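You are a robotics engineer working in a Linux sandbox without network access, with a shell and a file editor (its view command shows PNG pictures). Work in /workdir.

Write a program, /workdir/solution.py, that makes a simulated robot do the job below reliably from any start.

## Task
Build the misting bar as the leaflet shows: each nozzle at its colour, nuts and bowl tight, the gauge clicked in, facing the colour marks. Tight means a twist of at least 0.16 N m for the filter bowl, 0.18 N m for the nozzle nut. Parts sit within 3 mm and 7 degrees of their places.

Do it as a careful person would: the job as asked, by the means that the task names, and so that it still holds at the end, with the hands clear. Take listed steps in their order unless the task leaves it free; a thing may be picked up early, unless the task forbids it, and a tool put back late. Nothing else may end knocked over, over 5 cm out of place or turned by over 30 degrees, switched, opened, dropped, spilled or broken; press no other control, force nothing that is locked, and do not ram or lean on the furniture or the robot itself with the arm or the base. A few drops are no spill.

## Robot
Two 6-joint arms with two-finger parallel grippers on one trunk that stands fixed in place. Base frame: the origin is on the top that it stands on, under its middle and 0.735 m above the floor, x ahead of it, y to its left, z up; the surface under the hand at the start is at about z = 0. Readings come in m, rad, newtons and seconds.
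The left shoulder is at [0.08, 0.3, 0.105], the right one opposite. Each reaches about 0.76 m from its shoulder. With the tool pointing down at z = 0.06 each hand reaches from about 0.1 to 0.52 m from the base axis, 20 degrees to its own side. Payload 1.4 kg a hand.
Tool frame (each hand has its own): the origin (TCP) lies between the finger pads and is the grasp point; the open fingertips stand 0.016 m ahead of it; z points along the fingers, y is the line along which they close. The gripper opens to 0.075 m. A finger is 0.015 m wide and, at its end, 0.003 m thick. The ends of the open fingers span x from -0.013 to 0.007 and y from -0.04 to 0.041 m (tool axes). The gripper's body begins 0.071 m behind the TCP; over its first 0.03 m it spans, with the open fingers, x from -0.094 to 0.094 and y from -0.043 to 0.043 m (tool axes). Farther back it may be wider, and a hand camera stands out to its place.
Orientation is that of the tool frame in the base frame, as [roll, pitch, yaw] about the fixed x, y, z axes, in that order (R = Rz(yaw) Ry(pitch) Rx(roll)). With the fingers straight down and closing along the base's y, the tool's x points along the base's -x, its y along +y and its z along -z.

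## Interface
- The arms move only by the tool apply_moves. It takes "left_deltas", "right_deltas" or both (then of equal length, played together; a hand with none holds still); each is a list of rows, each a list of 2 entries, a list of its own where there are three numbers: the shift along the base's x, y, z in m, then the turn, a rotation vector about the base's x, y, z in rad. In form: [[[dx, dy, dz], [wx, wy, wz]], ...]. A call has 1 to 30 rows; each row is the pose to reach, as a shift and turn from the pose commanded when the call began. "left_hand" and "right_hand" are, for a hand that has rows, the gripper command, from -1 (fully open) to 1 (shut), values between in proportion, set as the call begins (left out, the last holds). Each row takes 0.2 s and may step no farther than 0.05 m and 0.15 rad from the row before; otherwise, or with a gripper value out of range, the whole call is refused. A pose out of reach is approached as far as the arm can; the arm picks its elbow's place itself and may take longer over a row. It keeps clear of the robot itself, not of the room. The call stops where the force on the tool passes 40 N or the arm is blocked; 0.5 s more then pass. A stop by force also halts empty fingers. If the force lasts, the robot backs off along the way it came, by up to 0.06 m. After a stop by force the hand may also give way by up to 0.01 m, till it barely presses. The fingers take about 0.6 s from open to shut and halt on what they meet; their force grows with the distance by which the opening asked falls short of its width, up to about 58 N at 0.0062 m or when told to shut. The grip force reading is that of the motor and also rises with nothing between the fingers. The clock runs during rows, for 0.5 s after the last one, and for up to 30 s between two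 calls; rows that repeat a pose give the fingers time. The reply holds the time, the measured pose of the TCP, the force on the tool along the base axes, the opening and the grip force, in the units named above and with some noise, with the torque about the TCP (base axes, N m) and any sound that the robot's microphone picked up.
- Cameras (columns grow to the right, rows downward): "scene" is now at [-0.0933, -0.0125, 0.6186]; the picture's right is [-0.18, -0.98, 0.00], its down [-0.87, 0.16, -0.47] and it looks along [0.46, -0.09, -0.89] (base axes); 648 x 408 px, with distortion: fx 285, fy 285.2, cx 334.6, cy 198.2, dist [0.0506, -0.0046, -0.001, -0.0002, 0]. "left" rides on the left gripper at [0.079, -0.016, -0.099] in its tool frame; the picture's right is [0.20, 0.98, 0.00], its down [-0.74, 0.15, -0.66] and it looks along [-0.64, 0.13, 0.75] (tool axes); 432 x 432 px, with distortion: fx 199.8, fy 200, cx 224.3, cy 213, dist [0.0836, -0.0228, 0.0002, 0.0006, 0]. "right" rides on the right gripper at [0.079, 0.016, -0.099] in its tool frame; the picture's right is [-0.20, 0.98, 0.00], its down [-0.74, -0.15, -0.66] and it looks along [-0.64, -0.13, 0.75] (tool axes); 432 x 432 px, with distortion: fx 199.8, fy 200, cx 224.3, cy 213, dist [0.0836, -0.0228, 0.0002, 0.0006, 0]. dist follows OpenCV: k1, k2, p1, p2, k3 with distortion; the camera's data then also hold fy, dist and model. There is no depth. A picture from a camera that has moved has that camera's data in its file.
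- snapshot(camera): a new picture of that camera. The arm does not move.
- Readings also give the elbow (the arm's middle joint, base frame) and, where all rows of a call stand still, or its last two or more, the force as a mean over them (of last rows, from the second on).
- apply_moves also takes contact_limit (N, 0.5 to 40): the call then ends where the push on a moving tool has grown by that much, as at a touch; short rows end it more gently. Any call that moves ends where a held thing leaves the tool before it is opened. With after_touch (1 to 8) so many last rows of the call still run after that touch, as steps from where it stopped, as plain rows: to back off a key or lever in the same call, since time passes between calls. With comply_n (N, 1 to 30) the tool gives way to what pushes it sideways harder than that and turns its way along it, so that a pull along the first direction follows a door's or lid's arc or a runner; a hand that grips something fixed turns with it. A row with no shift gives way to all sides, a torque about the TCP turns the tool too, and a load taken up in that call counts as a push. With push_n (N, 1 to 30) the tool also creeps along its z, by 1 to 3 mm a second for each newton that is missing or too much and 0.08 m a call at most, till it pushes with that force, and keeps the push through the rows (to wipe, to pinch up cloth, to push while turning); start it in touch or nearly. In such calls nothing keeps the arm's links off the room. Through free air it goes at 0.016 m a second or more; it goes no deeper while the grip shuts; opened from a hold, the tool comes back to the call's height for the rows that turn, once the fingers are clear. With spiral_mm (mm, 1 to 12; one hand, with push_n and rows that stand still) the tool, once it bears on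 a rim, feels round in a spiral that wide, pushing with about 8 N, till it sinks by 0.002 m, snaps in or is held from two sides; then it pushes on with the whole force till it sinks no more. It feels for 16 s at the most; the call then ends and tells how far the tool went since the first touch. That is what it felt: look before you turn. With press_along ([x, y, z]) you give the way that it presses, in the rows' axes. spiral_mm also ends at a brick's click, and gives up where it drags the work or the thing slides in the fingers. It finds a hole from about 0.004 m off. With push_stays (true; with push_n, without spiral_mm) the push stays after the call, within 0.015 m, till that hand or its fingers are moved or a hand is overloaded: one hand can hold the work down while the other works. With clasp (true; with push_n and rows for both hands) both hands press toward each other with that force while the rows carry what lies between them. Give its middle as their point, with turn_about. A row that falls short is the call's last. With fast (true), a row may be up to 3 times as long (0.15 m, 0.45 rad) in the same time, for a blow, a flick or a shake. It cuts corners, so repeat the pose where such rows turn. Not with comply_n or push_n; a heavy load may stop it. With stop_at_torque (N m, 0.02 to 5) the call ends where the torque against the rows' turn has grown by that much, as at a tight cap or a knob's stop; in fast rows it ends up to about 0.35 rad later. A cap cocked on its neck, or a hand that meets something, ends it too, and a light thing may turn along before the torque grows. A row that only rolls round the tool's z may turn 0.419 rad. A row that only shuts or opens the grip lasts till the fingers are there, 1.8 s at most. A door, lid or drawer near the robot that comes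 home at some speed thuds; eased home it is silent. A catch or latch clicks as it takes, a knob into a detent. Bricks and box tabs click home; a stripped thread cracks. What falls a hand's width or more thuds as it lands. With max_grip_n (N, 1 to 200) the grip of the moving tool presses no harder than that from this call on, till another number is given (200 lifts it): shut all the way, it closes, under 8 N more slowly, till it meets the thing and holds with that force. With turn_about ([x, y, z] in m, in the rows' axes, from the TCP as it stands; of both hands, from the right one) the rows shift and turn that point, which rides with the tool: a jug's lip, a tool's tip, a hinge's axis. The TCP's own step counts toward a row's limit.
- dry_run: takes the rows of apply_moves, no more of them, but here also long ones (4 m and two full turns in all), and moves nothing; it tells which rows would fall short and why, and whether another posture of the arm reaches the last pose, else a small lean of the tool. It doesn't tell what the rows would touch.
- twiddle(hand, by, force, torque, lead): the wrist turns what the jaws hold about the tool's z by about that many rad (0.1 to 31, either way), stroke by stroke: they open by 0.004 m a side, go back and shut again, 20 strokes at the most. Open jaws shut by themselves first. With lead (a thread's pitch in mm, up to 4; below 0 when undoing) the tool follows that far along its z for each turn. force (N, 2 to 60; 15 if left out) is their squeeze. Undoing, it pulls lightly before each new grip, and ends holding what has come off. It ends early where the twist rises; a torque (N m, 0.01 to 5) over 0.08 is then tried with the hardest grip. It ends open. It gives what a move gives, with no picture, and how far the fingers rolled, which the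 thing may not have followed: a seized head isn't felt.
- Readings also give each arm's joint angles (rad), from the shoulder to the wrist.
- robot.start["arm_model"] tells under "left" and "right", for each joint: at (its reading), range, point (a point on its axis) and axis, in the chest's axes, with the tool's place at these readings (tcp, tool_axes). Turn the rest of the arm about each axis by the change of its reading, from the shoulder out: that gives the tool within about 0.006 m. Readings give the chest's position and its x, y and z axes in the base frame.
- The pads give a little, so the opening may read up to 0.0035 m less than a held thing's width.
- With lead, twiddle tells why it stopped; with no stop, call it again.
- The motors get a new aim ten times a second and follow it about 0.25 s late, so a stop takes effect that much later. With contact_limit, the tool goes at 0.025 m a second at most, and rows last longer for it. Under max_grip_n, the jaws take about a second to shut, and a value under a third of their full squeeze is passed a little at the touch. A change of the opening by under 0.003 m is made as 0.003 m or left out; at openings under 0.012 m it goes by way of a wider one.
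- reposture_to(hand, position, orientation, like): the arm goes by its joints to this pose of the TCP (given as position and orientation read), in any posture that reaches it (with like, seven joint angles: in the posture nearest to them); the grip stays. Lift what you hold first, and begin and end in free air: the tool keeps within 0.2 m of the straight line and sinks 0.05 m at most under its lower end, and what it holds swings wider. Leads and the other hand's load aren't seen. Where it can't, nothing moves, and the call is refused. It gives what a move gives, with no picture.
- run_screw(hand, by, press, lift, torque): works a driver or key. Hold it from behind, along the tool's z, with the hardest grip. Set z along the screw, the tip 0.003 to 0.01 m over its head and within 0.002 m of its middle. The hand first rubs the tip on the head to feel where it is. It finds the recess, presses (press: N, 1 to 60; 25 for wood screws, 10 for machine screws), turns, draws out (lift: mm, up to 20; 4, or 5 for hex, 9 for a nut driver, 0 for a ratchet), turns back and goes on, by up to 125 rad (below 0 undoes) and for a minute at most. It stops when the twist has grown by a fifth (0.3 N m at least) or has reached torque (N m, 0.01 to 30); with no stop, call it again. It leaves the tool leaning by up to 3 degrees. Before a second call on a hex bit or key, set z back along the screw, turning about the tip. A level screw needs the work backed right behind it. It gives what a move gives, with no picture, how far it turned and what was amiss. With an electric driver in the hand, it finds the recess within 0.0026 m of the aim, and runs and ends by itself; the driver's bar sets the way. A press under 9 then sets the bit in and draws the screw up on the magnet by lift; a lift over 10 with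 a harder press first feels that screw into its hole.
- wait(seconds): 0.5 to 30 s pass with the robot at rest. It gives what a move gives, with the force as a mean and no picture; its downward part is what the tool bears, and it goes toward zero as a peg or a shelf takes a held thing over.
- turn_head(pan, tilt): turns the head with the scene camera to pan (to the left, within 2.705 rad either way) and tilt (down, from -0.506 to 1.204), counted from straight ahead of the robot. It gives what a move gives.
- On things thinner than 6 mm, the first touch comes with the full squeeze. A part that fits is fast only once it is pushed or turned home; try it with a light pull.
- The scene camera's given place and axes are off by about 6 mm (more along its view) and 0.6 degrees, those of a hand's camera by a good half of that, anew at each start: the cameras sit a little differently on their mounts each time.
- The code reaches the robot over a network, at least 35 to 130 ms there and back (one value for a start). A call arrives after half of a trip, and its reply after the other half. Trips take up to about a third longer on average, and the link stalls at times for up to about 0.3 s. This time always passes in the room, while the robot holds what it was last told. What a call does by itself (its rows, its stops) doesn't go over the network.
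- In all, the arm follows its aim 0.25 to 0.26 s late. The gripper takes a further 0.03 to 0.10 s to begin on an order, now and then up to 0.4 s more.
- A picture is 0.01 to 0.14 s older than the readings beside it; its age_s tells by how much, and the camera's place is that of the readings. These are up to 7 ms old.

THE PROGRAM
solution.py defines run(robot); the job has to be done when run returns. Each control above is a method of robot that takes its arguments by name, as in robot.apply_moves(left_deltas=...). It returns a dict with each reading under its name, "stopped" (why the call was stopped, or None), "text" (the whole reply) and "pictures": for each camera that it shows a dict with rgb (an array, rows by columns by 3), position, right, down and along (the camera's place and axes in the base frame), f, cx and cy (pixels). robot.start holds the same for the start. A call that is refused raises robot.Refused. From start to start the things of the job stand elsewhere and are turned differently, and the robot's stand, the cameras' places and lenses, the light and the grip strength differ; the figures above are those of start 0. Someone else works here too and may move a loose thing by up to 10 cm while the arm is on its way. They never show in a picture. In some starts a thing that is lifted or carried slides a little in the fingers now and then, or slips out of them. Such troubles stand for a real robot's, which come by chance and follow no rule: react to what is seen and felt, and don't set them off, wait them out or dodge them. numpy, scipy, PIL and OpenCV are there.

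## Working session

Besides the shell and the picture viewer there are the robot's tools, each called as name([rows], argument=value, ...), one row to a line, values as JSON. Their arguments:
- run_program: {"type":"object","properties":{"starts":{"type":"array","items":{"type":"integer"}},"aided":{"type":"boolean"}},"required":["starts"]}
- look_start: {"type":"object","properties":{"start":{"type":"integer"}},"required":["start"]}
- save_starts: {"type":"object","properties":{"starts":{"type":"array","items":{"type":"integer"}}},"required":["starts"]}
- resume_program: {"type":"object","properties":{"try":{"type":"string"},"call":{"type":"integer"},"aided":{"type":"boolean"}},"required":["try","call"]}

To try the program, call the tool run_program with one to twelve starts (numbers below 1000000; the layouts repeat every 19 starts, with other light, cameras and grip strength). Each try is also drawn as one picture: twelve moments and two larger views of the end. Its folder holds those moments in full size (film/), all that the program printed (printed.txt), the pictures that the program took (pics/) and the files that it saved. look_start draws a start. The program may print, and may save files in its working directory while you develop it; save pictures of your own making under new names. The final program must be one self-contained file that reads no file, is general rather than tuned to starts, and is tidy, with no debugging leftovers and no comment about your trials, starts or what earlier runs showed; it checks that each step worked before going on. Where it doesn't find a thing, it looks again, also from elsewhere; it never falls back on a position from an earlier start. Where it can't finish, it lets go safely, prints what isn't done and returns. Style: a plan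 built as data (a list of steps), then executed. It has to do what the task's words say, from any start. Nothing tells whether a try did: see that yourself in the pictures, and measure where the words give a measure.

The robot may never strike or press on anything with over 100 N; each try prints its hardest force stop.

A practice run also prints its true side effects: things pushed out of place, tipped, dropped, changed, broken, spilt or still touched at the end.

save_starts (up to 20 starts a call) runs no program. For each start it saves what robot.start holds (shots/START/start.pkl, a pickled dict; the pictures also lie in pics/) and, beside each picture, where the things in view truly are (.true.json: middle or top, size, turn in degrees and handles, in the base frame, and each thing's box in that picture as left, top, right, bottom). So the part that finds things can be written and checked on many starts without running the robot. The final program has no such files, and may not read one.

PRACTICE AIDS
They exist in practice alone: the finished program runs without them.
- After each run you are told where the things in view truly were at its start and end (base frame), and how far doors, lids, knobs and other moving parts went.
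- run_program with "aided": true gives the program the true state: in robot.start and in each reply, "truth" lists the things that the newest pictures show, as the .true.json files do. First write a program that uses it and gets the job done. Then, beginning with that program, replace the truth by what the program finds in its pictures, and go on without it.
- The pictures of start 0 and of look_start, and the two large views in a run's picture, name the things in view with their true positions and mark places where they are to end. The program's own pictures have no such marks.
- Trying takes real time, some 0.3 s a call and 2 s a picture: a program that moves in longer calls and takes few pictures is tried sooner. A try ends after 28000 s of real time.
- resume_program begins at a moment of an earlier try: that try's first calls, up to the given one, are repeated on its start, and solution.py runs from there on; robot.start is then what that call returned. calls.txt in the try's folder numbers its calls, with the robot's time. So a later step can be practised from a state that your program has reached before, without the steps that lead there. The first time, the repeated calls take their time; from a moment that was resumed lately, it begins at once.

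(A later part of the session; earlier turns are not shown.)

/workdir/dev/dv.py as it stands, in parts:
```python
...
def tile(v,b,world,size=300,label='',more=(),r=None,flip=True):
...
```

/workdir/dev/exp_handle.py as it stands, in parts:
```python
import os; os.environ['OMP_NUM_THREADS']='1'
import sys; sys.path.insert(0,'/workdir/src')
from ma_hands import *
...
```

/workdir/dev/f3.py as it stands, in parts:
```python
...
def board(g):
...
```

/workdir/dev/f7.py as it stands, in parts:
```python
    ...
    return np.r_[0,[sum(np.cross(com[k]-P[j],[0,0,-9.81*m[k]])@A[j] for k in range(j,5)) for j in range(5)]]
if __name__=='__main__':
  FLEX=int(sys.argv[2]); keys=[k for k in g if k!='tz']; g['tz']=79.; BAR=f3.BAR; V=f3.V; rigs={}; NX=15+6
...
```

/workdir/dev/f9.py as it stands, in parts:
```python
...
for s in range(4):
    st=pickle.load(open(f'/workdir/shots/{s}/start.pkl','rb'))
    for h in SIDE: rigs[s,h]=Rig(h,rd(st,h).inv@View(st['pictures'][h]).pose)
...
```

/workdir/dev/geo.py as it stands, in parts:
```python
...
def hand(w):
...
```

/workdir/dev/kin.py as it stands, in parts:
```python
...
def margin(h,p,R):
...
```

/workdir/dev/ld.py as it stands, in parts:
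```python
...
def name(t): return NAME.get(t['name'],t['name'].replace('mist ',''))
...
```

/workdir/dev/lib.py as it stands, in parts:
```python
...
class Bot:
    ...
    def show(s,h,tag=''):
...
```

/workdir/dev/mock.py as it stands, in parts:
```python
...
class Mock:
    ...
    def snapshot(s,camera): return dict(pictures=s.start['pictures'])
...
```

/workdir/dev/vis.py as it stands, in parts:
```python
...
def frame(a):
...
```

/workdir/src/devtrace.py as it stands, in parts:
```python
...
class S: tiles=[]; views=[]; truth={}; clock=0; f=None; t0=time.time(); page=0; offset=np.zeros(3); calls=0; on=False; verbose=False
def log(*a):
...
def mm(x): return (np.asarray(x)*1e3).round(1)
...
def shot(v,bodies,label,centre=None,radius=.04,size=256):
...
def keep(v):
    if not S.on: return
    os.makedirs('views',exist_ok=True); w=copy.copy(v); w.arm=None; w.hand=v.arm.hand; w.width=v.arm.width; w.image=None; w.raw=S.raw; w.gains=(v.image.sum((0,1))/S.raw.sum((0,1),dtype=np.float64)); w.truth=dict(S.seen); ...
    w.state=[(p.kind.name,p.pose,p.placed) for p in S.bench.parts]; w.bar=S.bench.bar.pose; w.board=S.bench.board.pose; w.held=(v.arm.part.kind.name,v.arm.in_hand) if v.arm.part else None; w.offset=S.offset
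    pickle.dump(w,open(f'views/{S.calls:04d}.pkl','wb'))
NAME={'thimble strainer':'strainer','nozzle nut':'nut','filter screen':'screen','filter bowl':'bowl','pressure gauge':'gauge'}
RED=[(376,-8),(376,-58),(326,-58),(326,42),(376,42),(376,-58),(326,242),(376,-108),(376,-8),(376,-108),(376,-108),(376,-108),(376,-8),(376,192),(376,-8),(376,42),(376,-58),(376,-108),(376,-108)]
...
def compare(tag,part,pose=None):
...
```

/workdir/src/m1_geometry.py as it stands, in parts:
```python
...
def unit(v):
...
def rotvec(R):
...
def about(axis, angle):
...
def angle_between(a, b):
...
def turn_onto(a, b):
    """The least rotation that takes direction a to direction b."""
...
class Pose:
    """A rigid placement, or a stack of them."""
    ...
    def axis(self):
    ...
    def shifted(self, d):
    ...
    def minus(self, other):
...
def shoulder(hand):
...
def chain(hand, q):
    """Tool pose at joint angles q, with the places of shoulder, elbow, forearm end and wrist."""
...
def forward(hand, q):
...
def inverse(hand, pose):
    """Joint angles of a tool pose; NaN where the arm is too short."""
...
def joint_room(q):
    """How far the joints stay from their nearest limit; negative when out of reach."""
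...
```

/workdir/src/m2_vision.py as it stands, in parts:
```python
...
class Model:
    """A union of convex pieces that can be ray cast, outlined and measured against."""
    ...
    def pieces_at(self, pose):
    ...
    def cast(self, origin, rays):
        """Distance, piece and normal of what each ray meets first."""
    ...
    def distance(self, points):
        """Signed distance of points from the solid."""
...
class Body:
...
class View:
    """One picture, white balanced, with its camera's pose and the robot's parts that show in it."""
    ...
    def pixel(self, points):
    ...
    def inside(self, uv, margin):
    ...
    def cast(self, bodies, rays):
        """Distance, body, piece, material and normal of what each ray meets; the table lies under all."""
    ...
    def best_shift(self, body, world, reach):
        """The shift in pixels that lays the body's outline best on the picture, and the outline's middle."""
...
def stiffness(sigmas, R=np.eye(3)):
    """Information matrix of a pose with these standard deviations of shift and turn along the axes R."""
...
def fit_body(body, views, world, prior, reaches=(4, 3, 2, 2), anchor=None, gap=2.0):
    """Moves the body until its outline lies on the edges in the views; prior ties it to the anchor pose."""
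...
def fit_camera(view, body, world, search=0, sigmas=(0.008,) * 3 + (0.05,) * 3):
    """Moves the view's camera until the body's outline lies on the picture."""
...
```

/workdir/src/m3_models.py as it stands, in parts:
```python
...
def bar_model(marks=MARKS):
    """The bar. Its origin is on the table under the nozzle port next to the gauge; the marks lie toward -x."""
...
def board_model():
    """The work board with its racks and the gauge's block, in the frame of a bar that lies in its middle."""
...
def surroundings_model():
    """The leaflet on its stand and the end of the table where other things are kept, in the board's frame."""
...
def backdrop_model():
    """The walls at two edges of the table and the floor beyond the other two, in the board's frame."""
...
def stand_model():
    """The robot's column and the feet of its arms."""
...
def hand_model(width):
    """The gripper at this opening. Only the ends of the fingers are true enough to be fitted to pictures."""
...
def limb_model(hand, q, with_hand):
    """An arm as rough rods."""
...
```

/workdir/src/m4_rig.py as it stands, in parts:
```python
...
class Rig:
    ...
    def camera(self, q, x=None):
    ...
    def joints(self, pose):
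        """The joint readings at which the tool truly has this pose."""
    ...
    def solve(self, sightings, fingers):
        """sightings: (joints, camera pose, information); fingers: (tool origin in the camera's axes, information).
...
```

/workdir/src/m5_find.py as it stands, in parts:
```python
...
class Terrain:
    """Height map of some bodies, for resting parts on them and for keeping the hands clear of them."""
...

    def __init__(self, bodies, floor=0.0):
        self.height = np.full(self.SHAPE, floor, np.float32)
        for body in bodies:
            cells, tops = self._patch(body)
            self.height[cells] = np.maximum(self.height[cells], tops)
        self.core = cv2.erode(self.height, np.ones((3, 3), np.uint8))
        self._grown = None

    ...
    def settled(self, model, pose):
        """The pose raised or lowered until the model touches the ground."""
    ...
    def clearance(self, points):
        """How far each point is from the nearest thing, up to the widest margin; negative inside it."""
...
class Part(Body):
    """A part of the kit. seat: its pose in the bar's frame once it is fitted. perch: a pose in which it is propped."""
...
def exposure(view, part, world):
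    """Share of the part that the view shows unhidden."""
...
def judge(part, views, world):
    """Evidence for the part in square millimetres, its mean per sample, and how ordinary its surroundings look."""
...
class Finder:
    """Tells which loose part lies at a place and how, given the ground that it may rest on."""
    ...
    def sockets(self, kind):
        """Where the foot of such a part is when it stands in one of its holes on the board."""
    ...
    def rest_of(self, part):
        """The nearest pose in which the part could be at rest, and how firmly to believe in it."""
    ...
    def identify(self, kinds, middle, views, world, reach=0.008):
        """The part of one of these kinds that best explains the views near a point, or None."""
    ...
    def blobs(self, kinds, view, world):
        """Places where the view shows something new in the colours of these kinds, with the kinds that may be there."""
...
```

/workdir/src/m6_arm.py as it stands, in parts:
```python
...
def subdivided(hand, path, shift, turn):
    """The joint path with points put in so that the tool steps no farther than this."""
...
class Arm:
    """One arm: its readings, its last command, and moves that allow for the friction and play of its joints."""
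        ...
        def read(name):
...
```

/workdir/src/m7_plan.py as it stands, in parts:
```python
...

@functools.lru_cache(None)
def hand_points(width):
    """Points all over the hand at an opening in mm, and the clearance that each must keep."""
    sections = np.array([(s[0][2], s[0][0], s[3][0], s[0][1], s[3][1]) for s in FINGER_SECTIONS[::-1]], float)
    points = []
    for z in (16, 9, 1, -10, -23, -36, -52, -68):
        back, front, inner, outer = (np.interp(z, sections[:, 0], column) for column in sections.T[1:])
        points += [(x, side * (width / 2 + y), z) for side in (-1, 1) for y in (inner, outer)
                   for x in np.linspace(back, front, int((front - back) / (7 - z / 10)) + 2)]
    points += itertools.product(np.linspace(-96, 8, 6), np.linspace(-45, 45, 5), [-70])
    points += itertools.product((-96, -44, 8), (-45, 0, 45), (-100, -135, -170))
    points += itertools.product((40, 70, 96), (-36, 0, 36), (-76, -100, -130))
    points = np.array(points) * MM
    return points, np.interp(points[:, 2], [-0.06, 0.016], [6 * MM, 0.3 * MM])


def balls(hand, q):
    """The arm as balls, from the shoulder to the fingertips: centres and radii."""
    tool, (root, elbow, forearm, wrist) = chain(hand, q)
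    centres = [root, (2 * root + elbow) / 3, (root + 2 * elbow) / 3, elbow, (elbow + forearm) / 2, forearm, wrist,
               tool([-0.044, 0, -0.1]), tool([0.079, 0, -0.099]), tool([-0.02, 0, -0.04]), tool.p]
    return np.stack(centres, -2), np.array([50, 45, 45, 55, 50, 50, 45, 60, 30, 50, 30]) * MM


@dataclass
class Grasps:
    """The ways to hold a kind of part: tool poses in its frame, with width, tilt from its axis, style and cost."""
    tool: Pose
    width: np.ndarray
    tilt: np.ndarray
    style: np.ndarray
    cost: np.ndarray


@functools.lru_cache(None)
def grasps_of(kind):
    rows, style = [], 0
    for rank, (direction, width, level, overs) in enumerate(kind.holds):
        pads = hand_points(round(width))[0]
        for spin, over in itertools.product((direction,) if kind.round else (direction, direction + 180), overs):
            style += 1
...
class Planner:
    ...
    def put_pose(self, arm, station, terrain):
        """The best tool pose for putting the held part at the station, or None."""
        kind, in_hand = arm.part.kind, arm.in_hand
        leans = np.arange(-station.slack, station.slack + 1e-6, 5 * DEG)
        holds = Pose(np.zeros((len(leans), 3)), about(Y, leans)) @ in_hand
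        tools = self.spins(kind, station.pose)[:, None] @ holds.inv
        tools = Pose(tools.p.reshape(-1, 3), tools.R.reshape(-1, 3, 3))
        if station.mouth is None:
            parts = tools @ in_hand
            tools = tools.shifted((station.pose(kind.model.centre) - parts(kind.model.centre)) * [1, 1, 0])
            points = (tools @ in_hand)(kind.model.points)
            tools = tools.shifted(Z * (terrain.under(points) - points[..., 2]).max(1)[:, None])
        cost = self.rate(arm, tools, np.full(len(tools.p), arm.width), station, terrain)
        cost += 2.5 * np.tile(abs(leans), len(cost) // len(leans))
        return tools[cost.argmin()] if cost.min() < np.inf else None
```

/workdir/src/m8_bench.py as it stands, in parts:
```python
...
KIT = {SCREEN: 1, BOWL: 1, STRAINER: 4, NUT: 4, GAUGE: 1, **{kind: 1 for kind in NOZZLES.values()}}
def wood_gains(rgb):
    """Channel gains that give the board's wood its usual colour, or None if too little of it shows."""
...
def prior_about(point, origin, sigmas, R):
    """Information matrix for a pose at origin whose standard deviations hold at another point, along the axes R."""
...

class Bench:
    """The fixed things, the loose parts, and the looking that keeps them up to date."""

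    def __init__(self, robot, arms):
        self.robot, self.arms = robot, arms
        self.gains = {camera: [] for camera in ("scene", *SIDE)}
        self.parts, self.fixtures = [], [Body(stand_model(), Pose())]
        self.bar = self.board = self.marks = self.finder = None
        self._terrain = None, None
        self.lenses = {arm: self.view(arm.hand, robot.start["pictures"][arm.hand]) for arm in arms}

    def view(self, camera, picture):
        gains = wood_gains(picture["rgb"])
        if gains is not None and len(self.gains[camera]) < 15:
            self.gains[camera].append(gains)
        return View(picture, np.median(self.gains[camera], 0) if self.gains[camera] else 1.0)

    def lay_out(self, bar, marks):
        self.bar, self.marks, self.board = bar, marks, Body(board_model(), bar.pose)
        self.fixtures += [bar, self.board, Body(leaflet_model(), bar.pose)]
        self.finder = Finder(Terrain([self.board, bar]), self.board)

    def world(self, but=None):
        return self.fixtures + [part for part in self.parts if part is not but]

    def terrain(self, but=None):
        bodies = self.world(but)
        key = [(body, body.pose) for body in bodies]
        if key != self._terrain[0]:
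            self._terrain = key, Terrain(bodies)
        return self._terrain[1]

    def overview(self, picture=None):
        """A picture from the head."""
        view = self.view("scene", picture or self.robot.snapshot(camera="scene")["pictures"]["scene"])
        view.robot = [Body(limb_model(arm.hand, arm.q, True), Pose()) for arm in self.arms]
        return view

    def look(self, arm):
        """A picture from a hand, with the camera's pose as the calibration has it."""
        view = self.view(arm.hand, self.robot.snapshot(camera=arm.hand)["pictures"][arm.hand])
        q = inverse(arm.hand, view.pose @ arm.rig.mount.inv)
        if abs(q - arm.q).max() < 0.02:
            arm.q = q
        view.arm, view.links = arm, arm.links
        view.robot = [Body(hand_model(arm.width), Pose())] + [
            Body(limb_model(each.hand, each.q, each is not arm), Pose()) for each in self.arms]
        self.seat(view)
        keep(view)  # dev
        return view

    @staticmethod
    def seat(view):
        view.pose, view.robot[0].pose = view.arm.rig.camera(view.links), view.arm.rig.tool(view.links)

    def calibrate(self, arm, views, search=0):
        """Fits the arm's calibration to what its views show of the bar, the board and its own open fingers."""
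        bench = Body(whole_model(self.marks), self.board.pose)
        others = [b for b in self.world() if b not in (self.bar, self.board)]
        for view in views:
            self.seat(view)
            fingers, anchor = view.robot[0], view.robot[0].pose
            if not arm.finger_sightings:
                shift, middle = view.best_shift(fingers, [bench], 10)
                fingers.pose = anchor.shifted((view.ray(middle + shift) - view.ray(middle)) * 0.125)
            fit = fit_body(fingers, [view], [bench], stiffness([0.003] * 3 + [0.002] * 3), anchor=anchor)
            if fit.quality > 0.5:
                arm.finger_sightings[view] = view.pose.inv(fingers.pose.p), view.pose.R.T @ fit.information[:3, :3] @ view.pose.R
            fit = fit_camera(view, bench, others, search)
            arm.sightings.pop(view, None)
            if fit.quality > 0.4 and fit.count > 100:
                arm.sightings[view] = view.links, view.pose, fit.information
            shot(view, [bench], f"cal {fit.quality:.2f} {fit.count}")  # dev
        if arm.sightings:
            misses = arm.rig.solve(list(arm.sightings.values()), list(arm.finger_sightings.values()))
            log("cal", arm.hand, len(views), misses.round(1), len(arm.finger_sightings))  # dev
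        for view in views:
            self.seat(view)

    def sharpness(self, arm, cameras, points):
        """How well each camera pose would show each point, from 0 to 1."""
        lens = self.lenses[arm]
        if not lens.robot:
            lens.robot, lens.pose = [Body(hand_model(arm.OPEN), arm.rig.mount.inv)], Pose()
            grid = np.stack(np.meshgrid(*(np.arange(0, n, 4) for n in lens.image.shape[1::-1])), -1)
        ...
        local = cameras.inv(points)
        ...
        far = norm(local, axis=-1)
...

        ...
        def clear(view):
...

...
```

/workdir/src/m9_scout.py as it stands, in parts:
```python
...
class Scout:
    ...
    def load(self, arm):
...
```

```bash
cd /workdir && python3 - <<'E'
def sub(f,a,b,n=1):
    s=open(f).read(); assert a in s,(f,a); open(f,'w').write(s.replace(a,b,n))
f='src/m5_find.py'
sub(f,'''    def __init__(self, bodies, floor=0.0):
''','''    def __init__(self, bodies, walls=(), floor=0.0):
        self.walls = walls
''')
f='src/m7_plan.py'
s=open(f).read(); s=s[:s.index('@functools.lru_cache(None)\ndef grasps_of')]+'''@functools.lru_cache(None)
def grasps_of(kind):
    rows, style = [], 0
    for width, level, overs in kind.holds:
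        pads = hand_points(round(width))[0]
        for spin, over in itertools.product((0,) if kind.round else (0, 180), overs):
            style += 1
            for tilt in np.arange(-175, 181, 5) * DEG:
                R = about(Z, spin * DEG) @ about(Y, -tilt) @ DOWN
                tool = Pose(level * MM * Z + R @ np.array([-1, 0, over - 16]) * MM, R)
                if kind.model.distance(tool(pads)).min() > -1.2 * MM:
                    rows.append((tool.p, R, width * MM, tilt, style, 0.5 * (1 - over / overs[0])))
    p, R, *rest = map(np.array, zip(*rows))
    return Grasps(Pose(p, R), *rest)


@dataclass(eq=False)
class Hole:
    """Where a part's foot goes in: the mouth in the frame of a body, how far below the mouth the part is let go,
    and the heights above the mouth at which the foot is lined up."""
    body: Body
    mouth: np.ndarray
    depth: float
    hovers: tuple = (0.004,)


@dataclass(eq=False)
class Station:
    """A pose in which a part is taken or put.

    lift: the straight way up from it. slack: how far the part may lean when let go there.
    tilt: how far the tool may lean from the part's axis. gap: how much wider than the part the fingers open."""
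    pose: Pose
    lift: float = 0.02
    slack: float = 0.0
    tilt: float = np.pi
    cost: float = 0.0
    gap: float = 0.013
    hole: Hole = None


class Planner:
    """Finds clear routes, grasps, and places to put a part down for a better grasp."""

    TRANSIT = 0.075

    def __init__(self, arms):
        self.arms = arms
        self.random = np.random.default_rng(0)

    def room(self, arm, q, width, terrain, load=None, others=True):
        """Clearance to spare in each of these postures, with the points of a load in the tool's frame."""
        points, margins = hand_points(round(width / MM))
        if load is not None:
            points, margins = np.r_[points, load], np.r_[margins, np.zeros(len(load))]
        spare = (terrain.clearance(arm.rig.tool(q)(points)) - margins).min(-1)
        centres, radii = balls(arm.hand, q)
        shell = centres[:, 4:7, None] + 0.055 * np.array([X, Y, -Y, -Z])
        spare = np.minimum(spare, terrain.clearance(shell).min((1, 2)))
        own = norm(centres[:, 7:, None] - centres[:, None, :3], axis=-1) - radii[7:, None] - radii[:3]
        spare = np.minimum(spare, own.min((1, 2)) - 0.007)
        for point, normal in terrain.walls:
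            spare = np.minimum(spare, ((point - centres[:, 1:]) @ normal - radii[1:]).min(1) - 0.025)
        for other in self.arms if others else ():
            if other is not arm:
                spare = np.minimum(spare, self.apart(arm, q, other, other.q) - 0.015)
        return spare

    @staticmethod
    def apart(arm, q, other, other_q):
        """Distance of one arm in each of these postures from the other arm in one posture."""
        centres, radii = balls(arm.hand, q)
        return (norm(centres[:, :, None] - balls(other.hand, other_q)[0], axis=-1) - radii[:, None] - radii).min((1, 2))

    def route(self, arm, goal, width, terrain, load=None):
        """Joint waypoints that take the arm clear of everything to the goal, or None."""
        ends, up = np.array([arm.links, goal]), -SHOULDER
        tools, spare = arm.rig.tool(ends), self.room(arm, ends, width, terrain, load)
        lowest = tools(np.vstack([hand_points(round(width / MM))[0]] + [load] * (load is not None)))[..., 2].min(1)
        lifts = np.maximum(self.TRANSIT - lowest, 0) / norm((tools.p - shoulder(arm.hand))[:, :2], axis=1)
        first, last = ends + np.outer(lifts, up) * (norm((tools.p[1] - tools.p[0])[:2]) > 0.05)
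        rises = sorted(itertools.product((0, 0.05, 0.12, 0.22, 0.36, 0.55), repeat=2), key=sum)
        routes = [[first + a * up, last + b * up, goal] for a, b in rises]
        for _ in range(150):
            a, b = self.random.uniform(0.03, 0.3, 2)
            middle = (first + last) / 2 + 0.2 * up + self.random.normal(0, (0.3, 0.35, 0.35, 0.35, 0.2, 0.4))
            routes.append([ends[0] + a * up, middle, goal + b * up, goal])
        for want in (0.016, 0.007):
            for waypoints in routes:
                path = np.array([ends[0]] + waypoints)
                if joint_room(path[1:-1]).min() < min(joint_room(ends).min(), 0.02):
                    continue
                path = subdivided(arm.hand, path, 0.012, 0.08)
                gone = np.r_[0, np.cumsum(norm(np.diff(forward(arm.hand, path).p, axis=0), axis=1))]
                need = np.minimum(want, np.minimum(spare[0] + 0.1 * gone, spare[1] + 0.1 * (gone[-1] - gone)) - 2 * MM)
                if all((self.room(arm, path[part], width, terrain, load) >= need[part]).all()
                       for part in (slice(0, None, 4), slice(None))):
                    return np.array(waypoints)
        return None

    def rate(self, arm, tools, width, station, terrain, leeway=0.0):
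        """Cost of using each of these tool poses at the station; infinite where the arm cannot.

        leeway, from 0 to 1, eats into the safety margins."""
        cost = np.full(len(tools.p), np.inf)
        i = np.flatnonzero((tools.axis[:, 2] < 0.1 * leeway - 0.35) & (abs(tools.R[:, 2, 1]) < 0.65))
        if not len(i):
            return cost
        q = arm.rig.joints(tools[i])
        reach = np.minimum(joint_room(q), joint_room(arm.rig.joints(tools[i].shifted(station.lift * Z))) + 0.04)
        i, q, reach = (values[reach > 0.09 - 0.05 * leeway] for values in (i, q, reach))
        for each in np.unique(width[i]):
            k = width[i] == each
            spare = self.room(arm, q[k], each + station.gap, terrain, others=False) + 0.002 * leeway
            lean = angle_between(tools.axis[i[k]], -Z)
            cost[i[k]] = (np.where(spare > 0, 0.8 * np.exp(-np.maximum(spare, 0) / 0.002), np.inf)
                          + 1.5 * np.exp(-reach[k] / 0.15) + 0.8 * lean**2 + 3 * tools.R[i[k], 2, 1] ** 2
                          + 0.05 * q[k, 5] ** 2 + 0.5 * (q[k, 4] - np.pi / 2) ** 2)
        return cost

    @staticmethod
    def spins(kind, pose):
        """The poses that are the same to this kind of part, beginning with the one whose y is level."""
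        if not kind.round:
            return Pose(pose.p[None], pose.R[None])
        level = turn_onto(Z, pose.axis) @ about(Z, np.arctan2(pose.axis[1], pose.axis[0]))
        return Pose(np.tile(pose.p, (24, 1)), level @ about(Z, np.arange(24) * np.pi / 12))

    def options(self, arm, kind, station, terrain, leeway):
        """For each grasp of the kind, its least cost at the station and the tool pose that has it."""
        grasps, spins = grasps_of(kind), self.spins(kind, station.pose)
        tools = spins[:, None] @ grasps.tool
        usable = np.broadcast_to(abs(grasps.tilt) <= station.tilt + 1e-6, tools.p.shape[:2])
        cost, widths = np.full(usable.shape, np.inf), np.broadcast_to(grasps.width, usable.shape)
        cost[usable] = self.rate(arm, tools[usable], widths[usable], station, terrain, leeway)
        return cost.min(0), tools[cost.argmin(0), np.arange(cost.shape[1])]

    def first_leg(self, kind, source, goal, tiers, terrain, shunned=(), leeway=0.0):
        """The arm, grasp, tool pose and station of the first carry on the best way from source to goal, or None.

        tiers: groups of stations on the way, each tried only if those before offer no good way.
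        shunned: (arm, tool pose) of grasps that have failed."""
        grasps = grasps_of(kind)
        leaning = abs((grasps.tilt[:, None] - grasps.tilt + np.pi) % (2 * np.pi) - np.pi)
        leaning[grasps.style[:, None] != grasps.style] = np.inf
        stations, takes, puts, leg = [], [], [], None
        for good, tier in zip((3.5, 7.0, np.inf), itertools.chain([[source, goal]], tiers)):
            for station in tier:
                found = [self.options(arm, kind, station, terrain, leeway * (station in (source, goal))) for arm in self.arms]
                penalty = np.where(leaning <= station.slack + 1e-6, 2.5 * np.minimum(leaning, 1), np.inf)
                stations.append(station)
                takes.append(np.array([cost + grasps.cost for cost, _ in found]))
                puts.append(np.array([(cost + penalty).min(1) + station.cost for cost, _ in found]))
                if station is source:
                    tools = [tool for _, tool in found]
                    for arm, tool in shunned:
                        a = self.arms.index(arm)
                        takes[0][a] += 0.7 * (norm(tools[a].minus(tool)[:, 3:], axis=1) < 12 * DEG)
            legs = np.array([[(take + put).min() for put in puts] for take in takes])
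            rest = np.where(np.arange(len(stations)) == 1, 0, np.inf)
            for _ in range(3):
                rest[2:] = (legs + rest).min(1)[2:]
            best = (legs[0] + rest).argmin()
            total = legs[0, best] + rest[best]
            if total < np.inf:
                a, g = np.unravel_index((takes[0] + puts[best]).argmin(), takes[0].shape)
                leg = self.arms[a], g, tools[a][g], stations[best]
                S.total = total  # dev
            if total < good:
                break
        return leg

    def put_pose(self, arm, station, terrain):
        """The best tool pose for putting the held part at the station, or None."""
        kind, in_hand = arm.part.kind, arm.in_hand
        leans = np.arange(-station.slack, station.slack + 1e-6, 5 * DEG)
        holds = Pose(np.zeros((len(leans), 3)), about(Y, leans)) @ in_hand
        if kind.round:
            holds = Pose(np.zeros((len(leans), 3)), about(Y, leans) @ in_hand.R.T @ turn_onto(Y, in_hand.R[:, 1]) @ in_hand.R)
        tools = self.spins(kind, station.pose)[:, None] @ Pose(np.zeros((len(leans), 3)), about(Y, leans)) @ in_hand.inv
        tools = Pose(tools.p.reshape(-1, 3), tools.R.reshape(-1, 3, 3))
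        if not station.hole:
            parts = tools @ in_hand
            tools = tools.shifted((station.pose(kind.model.centre) - parts(kind.model.centre)) * [1, 1, 0])
            points = (tools @ in_hand)(kind.model.points)
            tools = tools.shifted(Z * (terrain.under(points) - points[..., 2]).max(1)[:, None])
        for leeway in (0.0, 1.0):
            cost = self.rate(arm, tools, np.full(len(tools.p), arm.width), station, terrain, leeway)
            cost += 2.5 * np.tile(abs(leans), len(cost) // len(leans))
            if cost.min() < np.inf:
                return tools[cost.argmin()]
        return None

    def stroke(self, kind, foot, terrain):
        """The arm, grip width and tool poses of the best clockwise stroke for screwing a part down, or None."""
        grasps, best = grasps_of(kind), (0, None)
        usable = (grasps.tilt > -1e-6) & (grasps.tilt < 21 * DEG) & (grasps.width == grasps.width[-1])
        for arm, g in itertools.product(self.arms, np.flatnonzero(usable)):
            outward = foot - shoulder(arm.hand)
            yaws = np.arctan2(outward[1], outward[0]) + np.arange(100, -101, -5) * DEG
            tools = Pose(foot, about(Z, yaws)) @ grasps.tool[g]
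            q = arm.rig.joints(tools)
            free = joint_room(q) > 0.12
            if free.any():
                free[free] = self.room(arm, q[free], grasps.width[g] + 0.014, terrain, others=False) > 0.004
                run = max(np.split(np.arange(len(q)), np.flatnonzero(~free)), key=len)
                run = run[free[run]]
                worth = 5 * len(run) - 3 * grasps.tilt[g] / DEG - 200 * grasps.cost[g] + 200
                if len(run) > 8 and worth > best[0]:
                    best = worth, (arm, grasps.width[g], tools[run])
        return best[1]
'''
s=s.replace('''        holds = Pose(np.zeros((len(leans), 3)), about(Y, leans)) @ in_hand
        if kind.round:
            holds = Pose(np.zeros((len(leans), 3)), about(Y, leans) @ in_hand.R.T @ turn_onto(Y, in_hand.R[:, 1]) @ in_hand.R)
''','')
open(f,'w').write(s)

f='src/m8_bench.py'
s=open(f).read(); s=s[:s.index('class Bench:')]+'''class Bench:
    """The fixed things, the loose parts, and the looking that keeps them up to date."""

    def __init__(self, robot, arms):
        self.robot, self.arms = robot, arms
        self.gains = {camera: [] for camera in ("scene", *SIDE)}
        self.parts, self.fixtures, self.backdrop = [], [Body(stand_model(), Pose())], []
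        self.bar = self.board = self.marks = self.landmark = self.finder = None
        self.phantoms, self.floor, self.looks = [], 0.075, 0
        self._terrain = None, None
        self.lenses = {arm: self.view(arm.hand, robot.start["pictures"][arm.hand]) for arm in arms}

    def view(self, camera, picture):
        gains = wood_gains(picture["rgb"])
        if gains is not None and len(self.gains[camera]) < 15:
            self.gains[camera].append(gains)
        return View(picture, np.median(self.gains[camera], 0) if self.gains[camera] else 1.0)

    def lay_out(self, bar, marks):
        self.bar, self.marks, self.board = bar, marks, Body(board_model(), bar.pose)
        self.fixtures += [bar, self.board, Body(surroundings_model(), bar.pose)]
        self.backdrop = [Body(backdrop_model(), bar.pose)]
        self.move_bar(bar.pose)

    def move_bar(self, pose):
        """Sets the bar's pose, and with it the poses of the parts on it."""
        self.bar.pose = pose
        fitted = [part for part in self.parts if part.seat]
        for part in fitted:
            part.pose = pose @ part.seat
        pieces = self.board.model.pieces + self.bar.model.pieces_at(self.board.pose.inv @ pose)
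        self.landmark = Body(Model(pieces), self.board.pose)
        self.finder = Finder(Terrain([self.board, self.bar] + fitted), self.board)

    def world(self, but=None):
        return self.fixtures + self.backdrop + [part for part in self.parts if part is not but]

    def terrain(self, but=None):
        bodies = [body for body in self.world(but) if body not in self.backdrop]
        key = [self.floor] + [(body, body.pose) for body in bodies]
        if key != self._terrain[0]:
            corner = self.board.pose(np.array([TABLE_X[1], TABLE_Y[1], 0]) * MM)
            self._terrain = key, Terrain(bodies, [(corner, normal) for normal in self.board.pose.R.T[:2]], self.floor)
        return self._terrain[1]

    def overview(self, picture=None):
        """A picture from the head."""
        view = self.view("scene", picture or self.robot.snapshot(camera="scene")["pictures"]["scene"])
        view.robot = [Body(limb_model(arm.hand, arm.q, True), Pose()) for arm in self.arms]
        return view

    def look(self, arm):
        """A picture from a hand, with the camera's pose as the calibration has it."""
        view = self.view(arm.hand, self.robot.snapshot(camera=arm.hand)["pictures"][arm.hand])
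        q = inverse(arm.hand, view.pose @ arm.rig.mount.inv)
        if abs(q - arm.q).max() < 0.02:
            arm.q = q
        self.looks += 1
        view.arm, view.links, view.number = arm, arm.links, self.looks
        view.robot = [Body(hand_model(arm.width), Pose())] + [
            Body(limb_model(each.hand, each.q, each is not arm), Pose()) for each in self.arms]
        self.seat(view)
        keep(view)  # dev
        return view

    @staticmethod
    def seat(view):
        view.pose, view.robot[0].pose = view.arm.rig.camera(view.links), view.arm.rig.tool(view.links)

    def sight_fingers(self, view):
        arm, fingers = view.arm, view.robot[0]
        anchor = fingers.pose
        if not arm.finger_sightings:
            shift, middle = view.best_shift(fingers, [self.landmark], 10)
            fingers.pose = anchor.shifted((view.ray(middle + shift) - view.ray(middle)) * 0.125)
        fit = fit_body(fingers, [view], [self.landmark], stiffness([0.003] * 3 + [0.002] * 3), anchor=anchor)
        if fit.quality > 0.5:
            R = view.pose.R
            arm.finger_sightings[view.number] = view.pose.inv(fingers.pose.p), R.T @ fit.information[:3, :3] @ R

    def calibrate(self, arm, views, search=0, sigmas=(0.008,) * 3 + (0.05,) * 3):
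        """Fits the arm's calibration to what its views show of the bar, the board and its own open fingers."""
        others = [b for b in self.world() if b not in (self.bar, self.board)]
        for view in views:
            self.seat(view)
            if self.floor:
                self.sight_fingers(view)
            fit = fit_camera(view, self.landmark, others, search, sigmas)
            arm.sightings.pop(view.number, None)
            if fit.quality > 0.4 and fit.count > 100:
                arm.sightings[view.number] = view.links, view.pose, fit.information
            shot(view, [self.landmark], f"cal {fit.quality:.2f} {fit.count}")  # dev
        if arm.sightings:
            misses = arm.rig.solve(list(arm.sightings.values()), list(arm.finger_sightings.values()))
            log("cal", arm.hand, f"{fit.quality:.2f}", fit.count, misses[-1:].round(1), len(misses), (misses > 5).sum(), misses.round(1) if len(views) > 1 else "")  # dev
        for view in views:
            self.seat(view)

    def sight(self, body, view, hiding=()):
        """The bar or the board as this view has it, which takes out what is left of the arm's errors; or None."""
        seen = Body(body.model, body.pose)
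        world = [b for b in self.world() if b is not body] + list(hiding)
        prior = prior_about(view.arm.tool.p, body.pose.p, (0.002, 0.002, 0.001, 0.003, 0.003, 0.005), np.eye(3))
        fit = fit_body(seen, [view], world, prior, (6, 4, 3, 2), gap=3.0)
        point = body.pose.inv(view.arm.tool.p)  # dev
        log("   sight %.2f" % fit.quality, fit.count, mm(seen.pose(point) - body.pose(point)), (rotvec(seen.pose.R @ body.pose.R.T) / DEG).round(2))  # dev
        return seen if fit.quality > 0.45 else None

    def sharpness(self, arm, cameras, points):
        """How well each camera pose would show each point, from 0 to 1."""
        lens = self.lenses[arm]
        if not lens.robot:
            lens.robot, lens.pose = [Body(hand_model(arm.OPEN), arm.rig.mount.inv)], Pose()
            grid = np.stack(np.meshgrid(*(np.arange(0, n, 4) for n in lens.image.shape[1::-1])), -1)
            free = lens.cast(lens.robot, lens.ray(grid.reshape(-1, 2)))[1].reshape(grid.shape[:2]) < 0
            lens.margin = cv2.distanceTransform(np.pad(np.uint8(free), 1), cv2.DIST_L2, 3)[1:-1, 1:-1]
        columns = []
        for some in np.array_split(points, len(points) // 40 + 1):
            local = cameras.inv(some)
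            cell = np.clip(lens.pixel(local) / 4, 0, np.array(lens.margin.shape[::-1]) - 1).astype(int)
            far = norm(local, axis=-1)
            steep = (cameras.p[:, None, 2] - some[:, 2]) / far
            columns.append(np.float32(np.clip((lens.margin[cell[..., 1], cell[..., 0]] - 2) / 5, 0, 1)
                                      * np.clip((0.42 - far) / 0.2, 0, 1) * np.clip((steep - 0.35) / 0.35, 0, 1)))
        return np.hstack(columns)

    def sides(self, middle, views, world):
        """The views that show a point clearly, the nearest first."""
        def clear(view):
            ray = middle - view.pose.p
            return (ray @ view.pose.axis > 0.05 and norm(ray) < 0.45 and view.inside(view.pixel(middle), 15)
                    and view.cast(world + view.robot, unit(ray)[None])[0][0] > norm(ray) - 0.012)
        return sorted(filter(clear, views), key=lambda view: norm(middle - view.pose.p))

    def missing(self):
        held = [arm.part for arm in self.arms if arm.part]
        return [kind for kind, count in KIT.items() if sum(p.kind is kind for p in self.parts + held) < count]

    def audit(self, view):
        """Forgets the parts that the view plainly shows to be gone, and looks in it for those that are missing."""
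        for part in list(self.parts):
            if norm(part.middle - view.pose.p) < 0.28 and exposure(view, part, self.world()) > 0.8:
                evidence = judge(part, [view], self.world())[1]
                if evidence < -0.3:
                    self.parts.remove(part)
                    shot(view, [part], f"gone {evidence:.2f}", part.middle)  # dev
                    compare(f"GONE {evidence:.2f}", part)  # dev
        if self.missing():
            self.discover([view])

    def discover(self, views, earlier=()):
        """Adds the parts of the kit that are not yet known and that these views show. Returns the doubtful finds."""
        leads = [(norm(middle - view.pose.p) + 0.2 * (self.finder.ground.under(middle) > 0.015), view, middle, kinds)
                 for view in views for middle, kinds in self.finder.blobs(self.missing(), view, self.world())]
        tried, doubtful = [], []
        for _, view, middle, kinds in sorted(leads, key=lambda lead: lead[0]):
            kinds = [kind for kind in kinds if kind in self.missing()]
            if not kinds or sum(norm(middle - place) < 0.02 for place in tried) > 1:
                continue
            sides = self.sides(middle, [*views, *earlier], self.world())
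            if view not in sides or any(part.model.distance(part.pose.inv(middle)[None])[0] < 0.004 for part in self.parts):
                continue
            tried.append(middle)
            part = self.finder.identify(kinds, middle, [view] + [v for v in sides if v is not view][:2], self.world())
            if part and all(norm(part.middle - other.middle) > 0.012 for other in self.parts + self.phantoms):
                (self.parts if part.sure >= 1 else doubtful).append(part)
                shot(view, [part], f"found {part.kind.name} {part.sure:.2f}", part.middle)  # dev
                compare(f"found {part.sure:.2f}", part)  # dev
        return sorted((part for part in doubtful if part.kind in self.missing()), key=lambda part: -part.sure)

    def spots(self, part, count):
        """Free places on the board for putting the part down, spread over the reach of both arms."""
        grid = self.board.pose(np.array(list(itertools.product(range(-160, 125, 20), range(-410, 395, 20), [9]))) * MM)
        disc = np.concatenate([r * about(Z, np.arange(20) * np.pi / 10)[:, :, 0] for r in np.linspace(0, 1, 7)])
        under = [self.terrain(part).under(grid[:, None] + disc * (part.model.girth + margin)) for margin in (0.008, 0.03)]
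        reach = np.array([norm((grid - shoulder(hand))[:, :2], axis=1) for hand in SIDE])
        free = (under[0].min(1) > 0.008) & (under[1].max(1) < 0.01) & (abs(reach.min(0) - 0.28) < 0.1)
        grid, reach = grid[free], reach[:, free]
        chosen = [reach.max(0).argmin(), (norm(grid - part.middle, axis=1) + abs(reach.min(0) - 0.27)).argmin()] * free.any()
        while 0 < len(chosen) < count:
            chosen.append((norm(grid[:, None] - grid[chosen], axis=-1).min(1) - 0.15 * norm(grid - part.middle, axis=1)).argmax())
        return grid[chosen]

    def waystations(self, part):
        """Where the part may be put down on its way: first standing or in its holes, then lying."""
        kind, standing, lying = part.kind, [], []
        for mouth, foot in zip(kind.sockets, self.finder.sockets(kind)):
            if all(norm(other.pose.p - foot) > 0.015 for other in self.parts if other is not part):
                hole = Hole(self.board, np.array(mouth) * MM, min(kind.sunk * MM, 0.011))
                standing += [Station(Pose(foot, about(Z, yaw * DEG)), cost=1.2, hole=hole)
                             for yaw in range(0, 1 if kind.round else 360, 15)]
        for (tip, slack), (rank, spot) in itertools.product(kind.parkings, enumerate(self.spots(part, 8))):
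            for yaw in range(0, 360 if tip else 1, 30) if rank < 3 or not tip else ():
                R = about(Z, yaw * DEG) @ about(Y, tip * DEG)
                pose = self.finder.ground.settled(kind.model, Pose(spot - R @ kind.model.centre, R))
                (lying if tip else standing).append(Station(pose, slack=slack * DEG, cost=1.5 if tip else 0.8))
        return standing, lying
'''
open(f,'w').write(s)
E
cat >> src/devtrace.py <<'E'
S.rec=[]
def record(arm):
    if S.on: S.rec.append((S.calls,arm.hand,arm.aim.copy(),arm.q.copy(),arm.force,arm.moment,arm.width))
E
sed -i 's/p.pose,p.placed)/p.pose,p.seat)/' src/devtrace.py
cat > dev/p1.py <<'E'
# offline plan test on true layouts (random yaws for lying parts)
import os; os.environ['OMP_NUM_THREADS']='1'
import sys,glob,json,pickle,time,types; sys.path.insert(0,'/workdir/src')
from mb_job import *
KINDS={k.name:k for k in KIT}
def make(s,seed):
    rng=np.random.default_rng(seed); rob=types.SimpleNamespace(start=pickle.load(open(f'/workdir/shots/{s}/start.pkl','rb')))
    arms=[Arm(rob,h) for h in SIDE]; b=Bench(rob,arms); b.floor=0; b.lay_out(Body(bar_model(),Pose(np.r_[RED[s],0]*MM)),MARKS); T={}
    for f in glob.glob(f'/workdir/shots/{s}/pics/*.true.json'):
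        for t in json.load(open(f))['things']: T[t['name'],tuple(t['centre'])]=t
    for t in T.values():
        k=KINDS.get(NAME.get(t['name'],t['name'].replace('mist ','')))
        if not k: continue
        R=about(Z,rng.uniform(0,7))@about(Y,(-1 if k is GAUGE else 1)*t['tilt']*DEG); p=Pose(np.array(t['centre'])-R@k.model.centre,R); part=Part(k.model,p,kind=k); part.pose=b.finder.rest_of(part)[0]; b.parts.append(part)
    return b,Planner(arms)
if __name__=='__main__':
  for s in map(int,sys.argv[1].split(',')):
    b,pl=make(s,int(sys.argv[2])+s); out=[]; t0=time.time()
    for st in make_plan(MARKS):
        P=[p for p in b.parts if p.kind is st.kind and not p.seat]; goal=st.station(b); txt=st.kind.name[:3]+':'
        if P:
            part=min(P,key=lambda p:norm(p.middle-goal.pose.p))
            for n in range(6):
                leg=None
                for lee in (0,1):
                    leg=leg or pl.first_leg(st.kind,Station(part.pose),goal,b.waystations(part),b.terrain(part),(),lee)
                if not leg: txt+='FAIL'; break
                arm,g,tool,to=leg; G=grasps_of(st.kind); txt+=f"{arm.hand[0].upper()}{G.tilt[g]/DEG:.0f}"+(f"[{S.total:.1f}]" if n==0 and S.total>2.5 else '')
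                arm.part=part; arm.in_hand=G.tool[g].inv; arm.width=G.width[g]
                if pl.put_pose(arm,to,b.terrain(part)) is None: txt+='NOPUT'
                arm.part=None; part.pose=to.pose
                if to is goal: break
                txt+='>'+('h' if to.hole else 'l' if part.tip>.5 else 's')+'>'
        else: part=Part(st.kind.model,goal.pose,kind=st.kind); b.parts.append(part); txt+='?'
        if st.torque:
            k=pl.stroke(st.kind,b.bar.pose(st.seat.p),b.terrain(part)); txt+='/'+(f"{k[0].hand[0].upper()}{5*len(k[2].p)}t{angle_between(k[2].axis[0],-Z)/DEG:.0f}" if k else 'NOSTROKE')
        part.seat=st.seat; b.move_bar(b.bar.pose); out.append(txt)
    print(s,' '.join(out),f'{time.time()-t0:.0f}s',flush=True)
E
```

```text
(no output)
```

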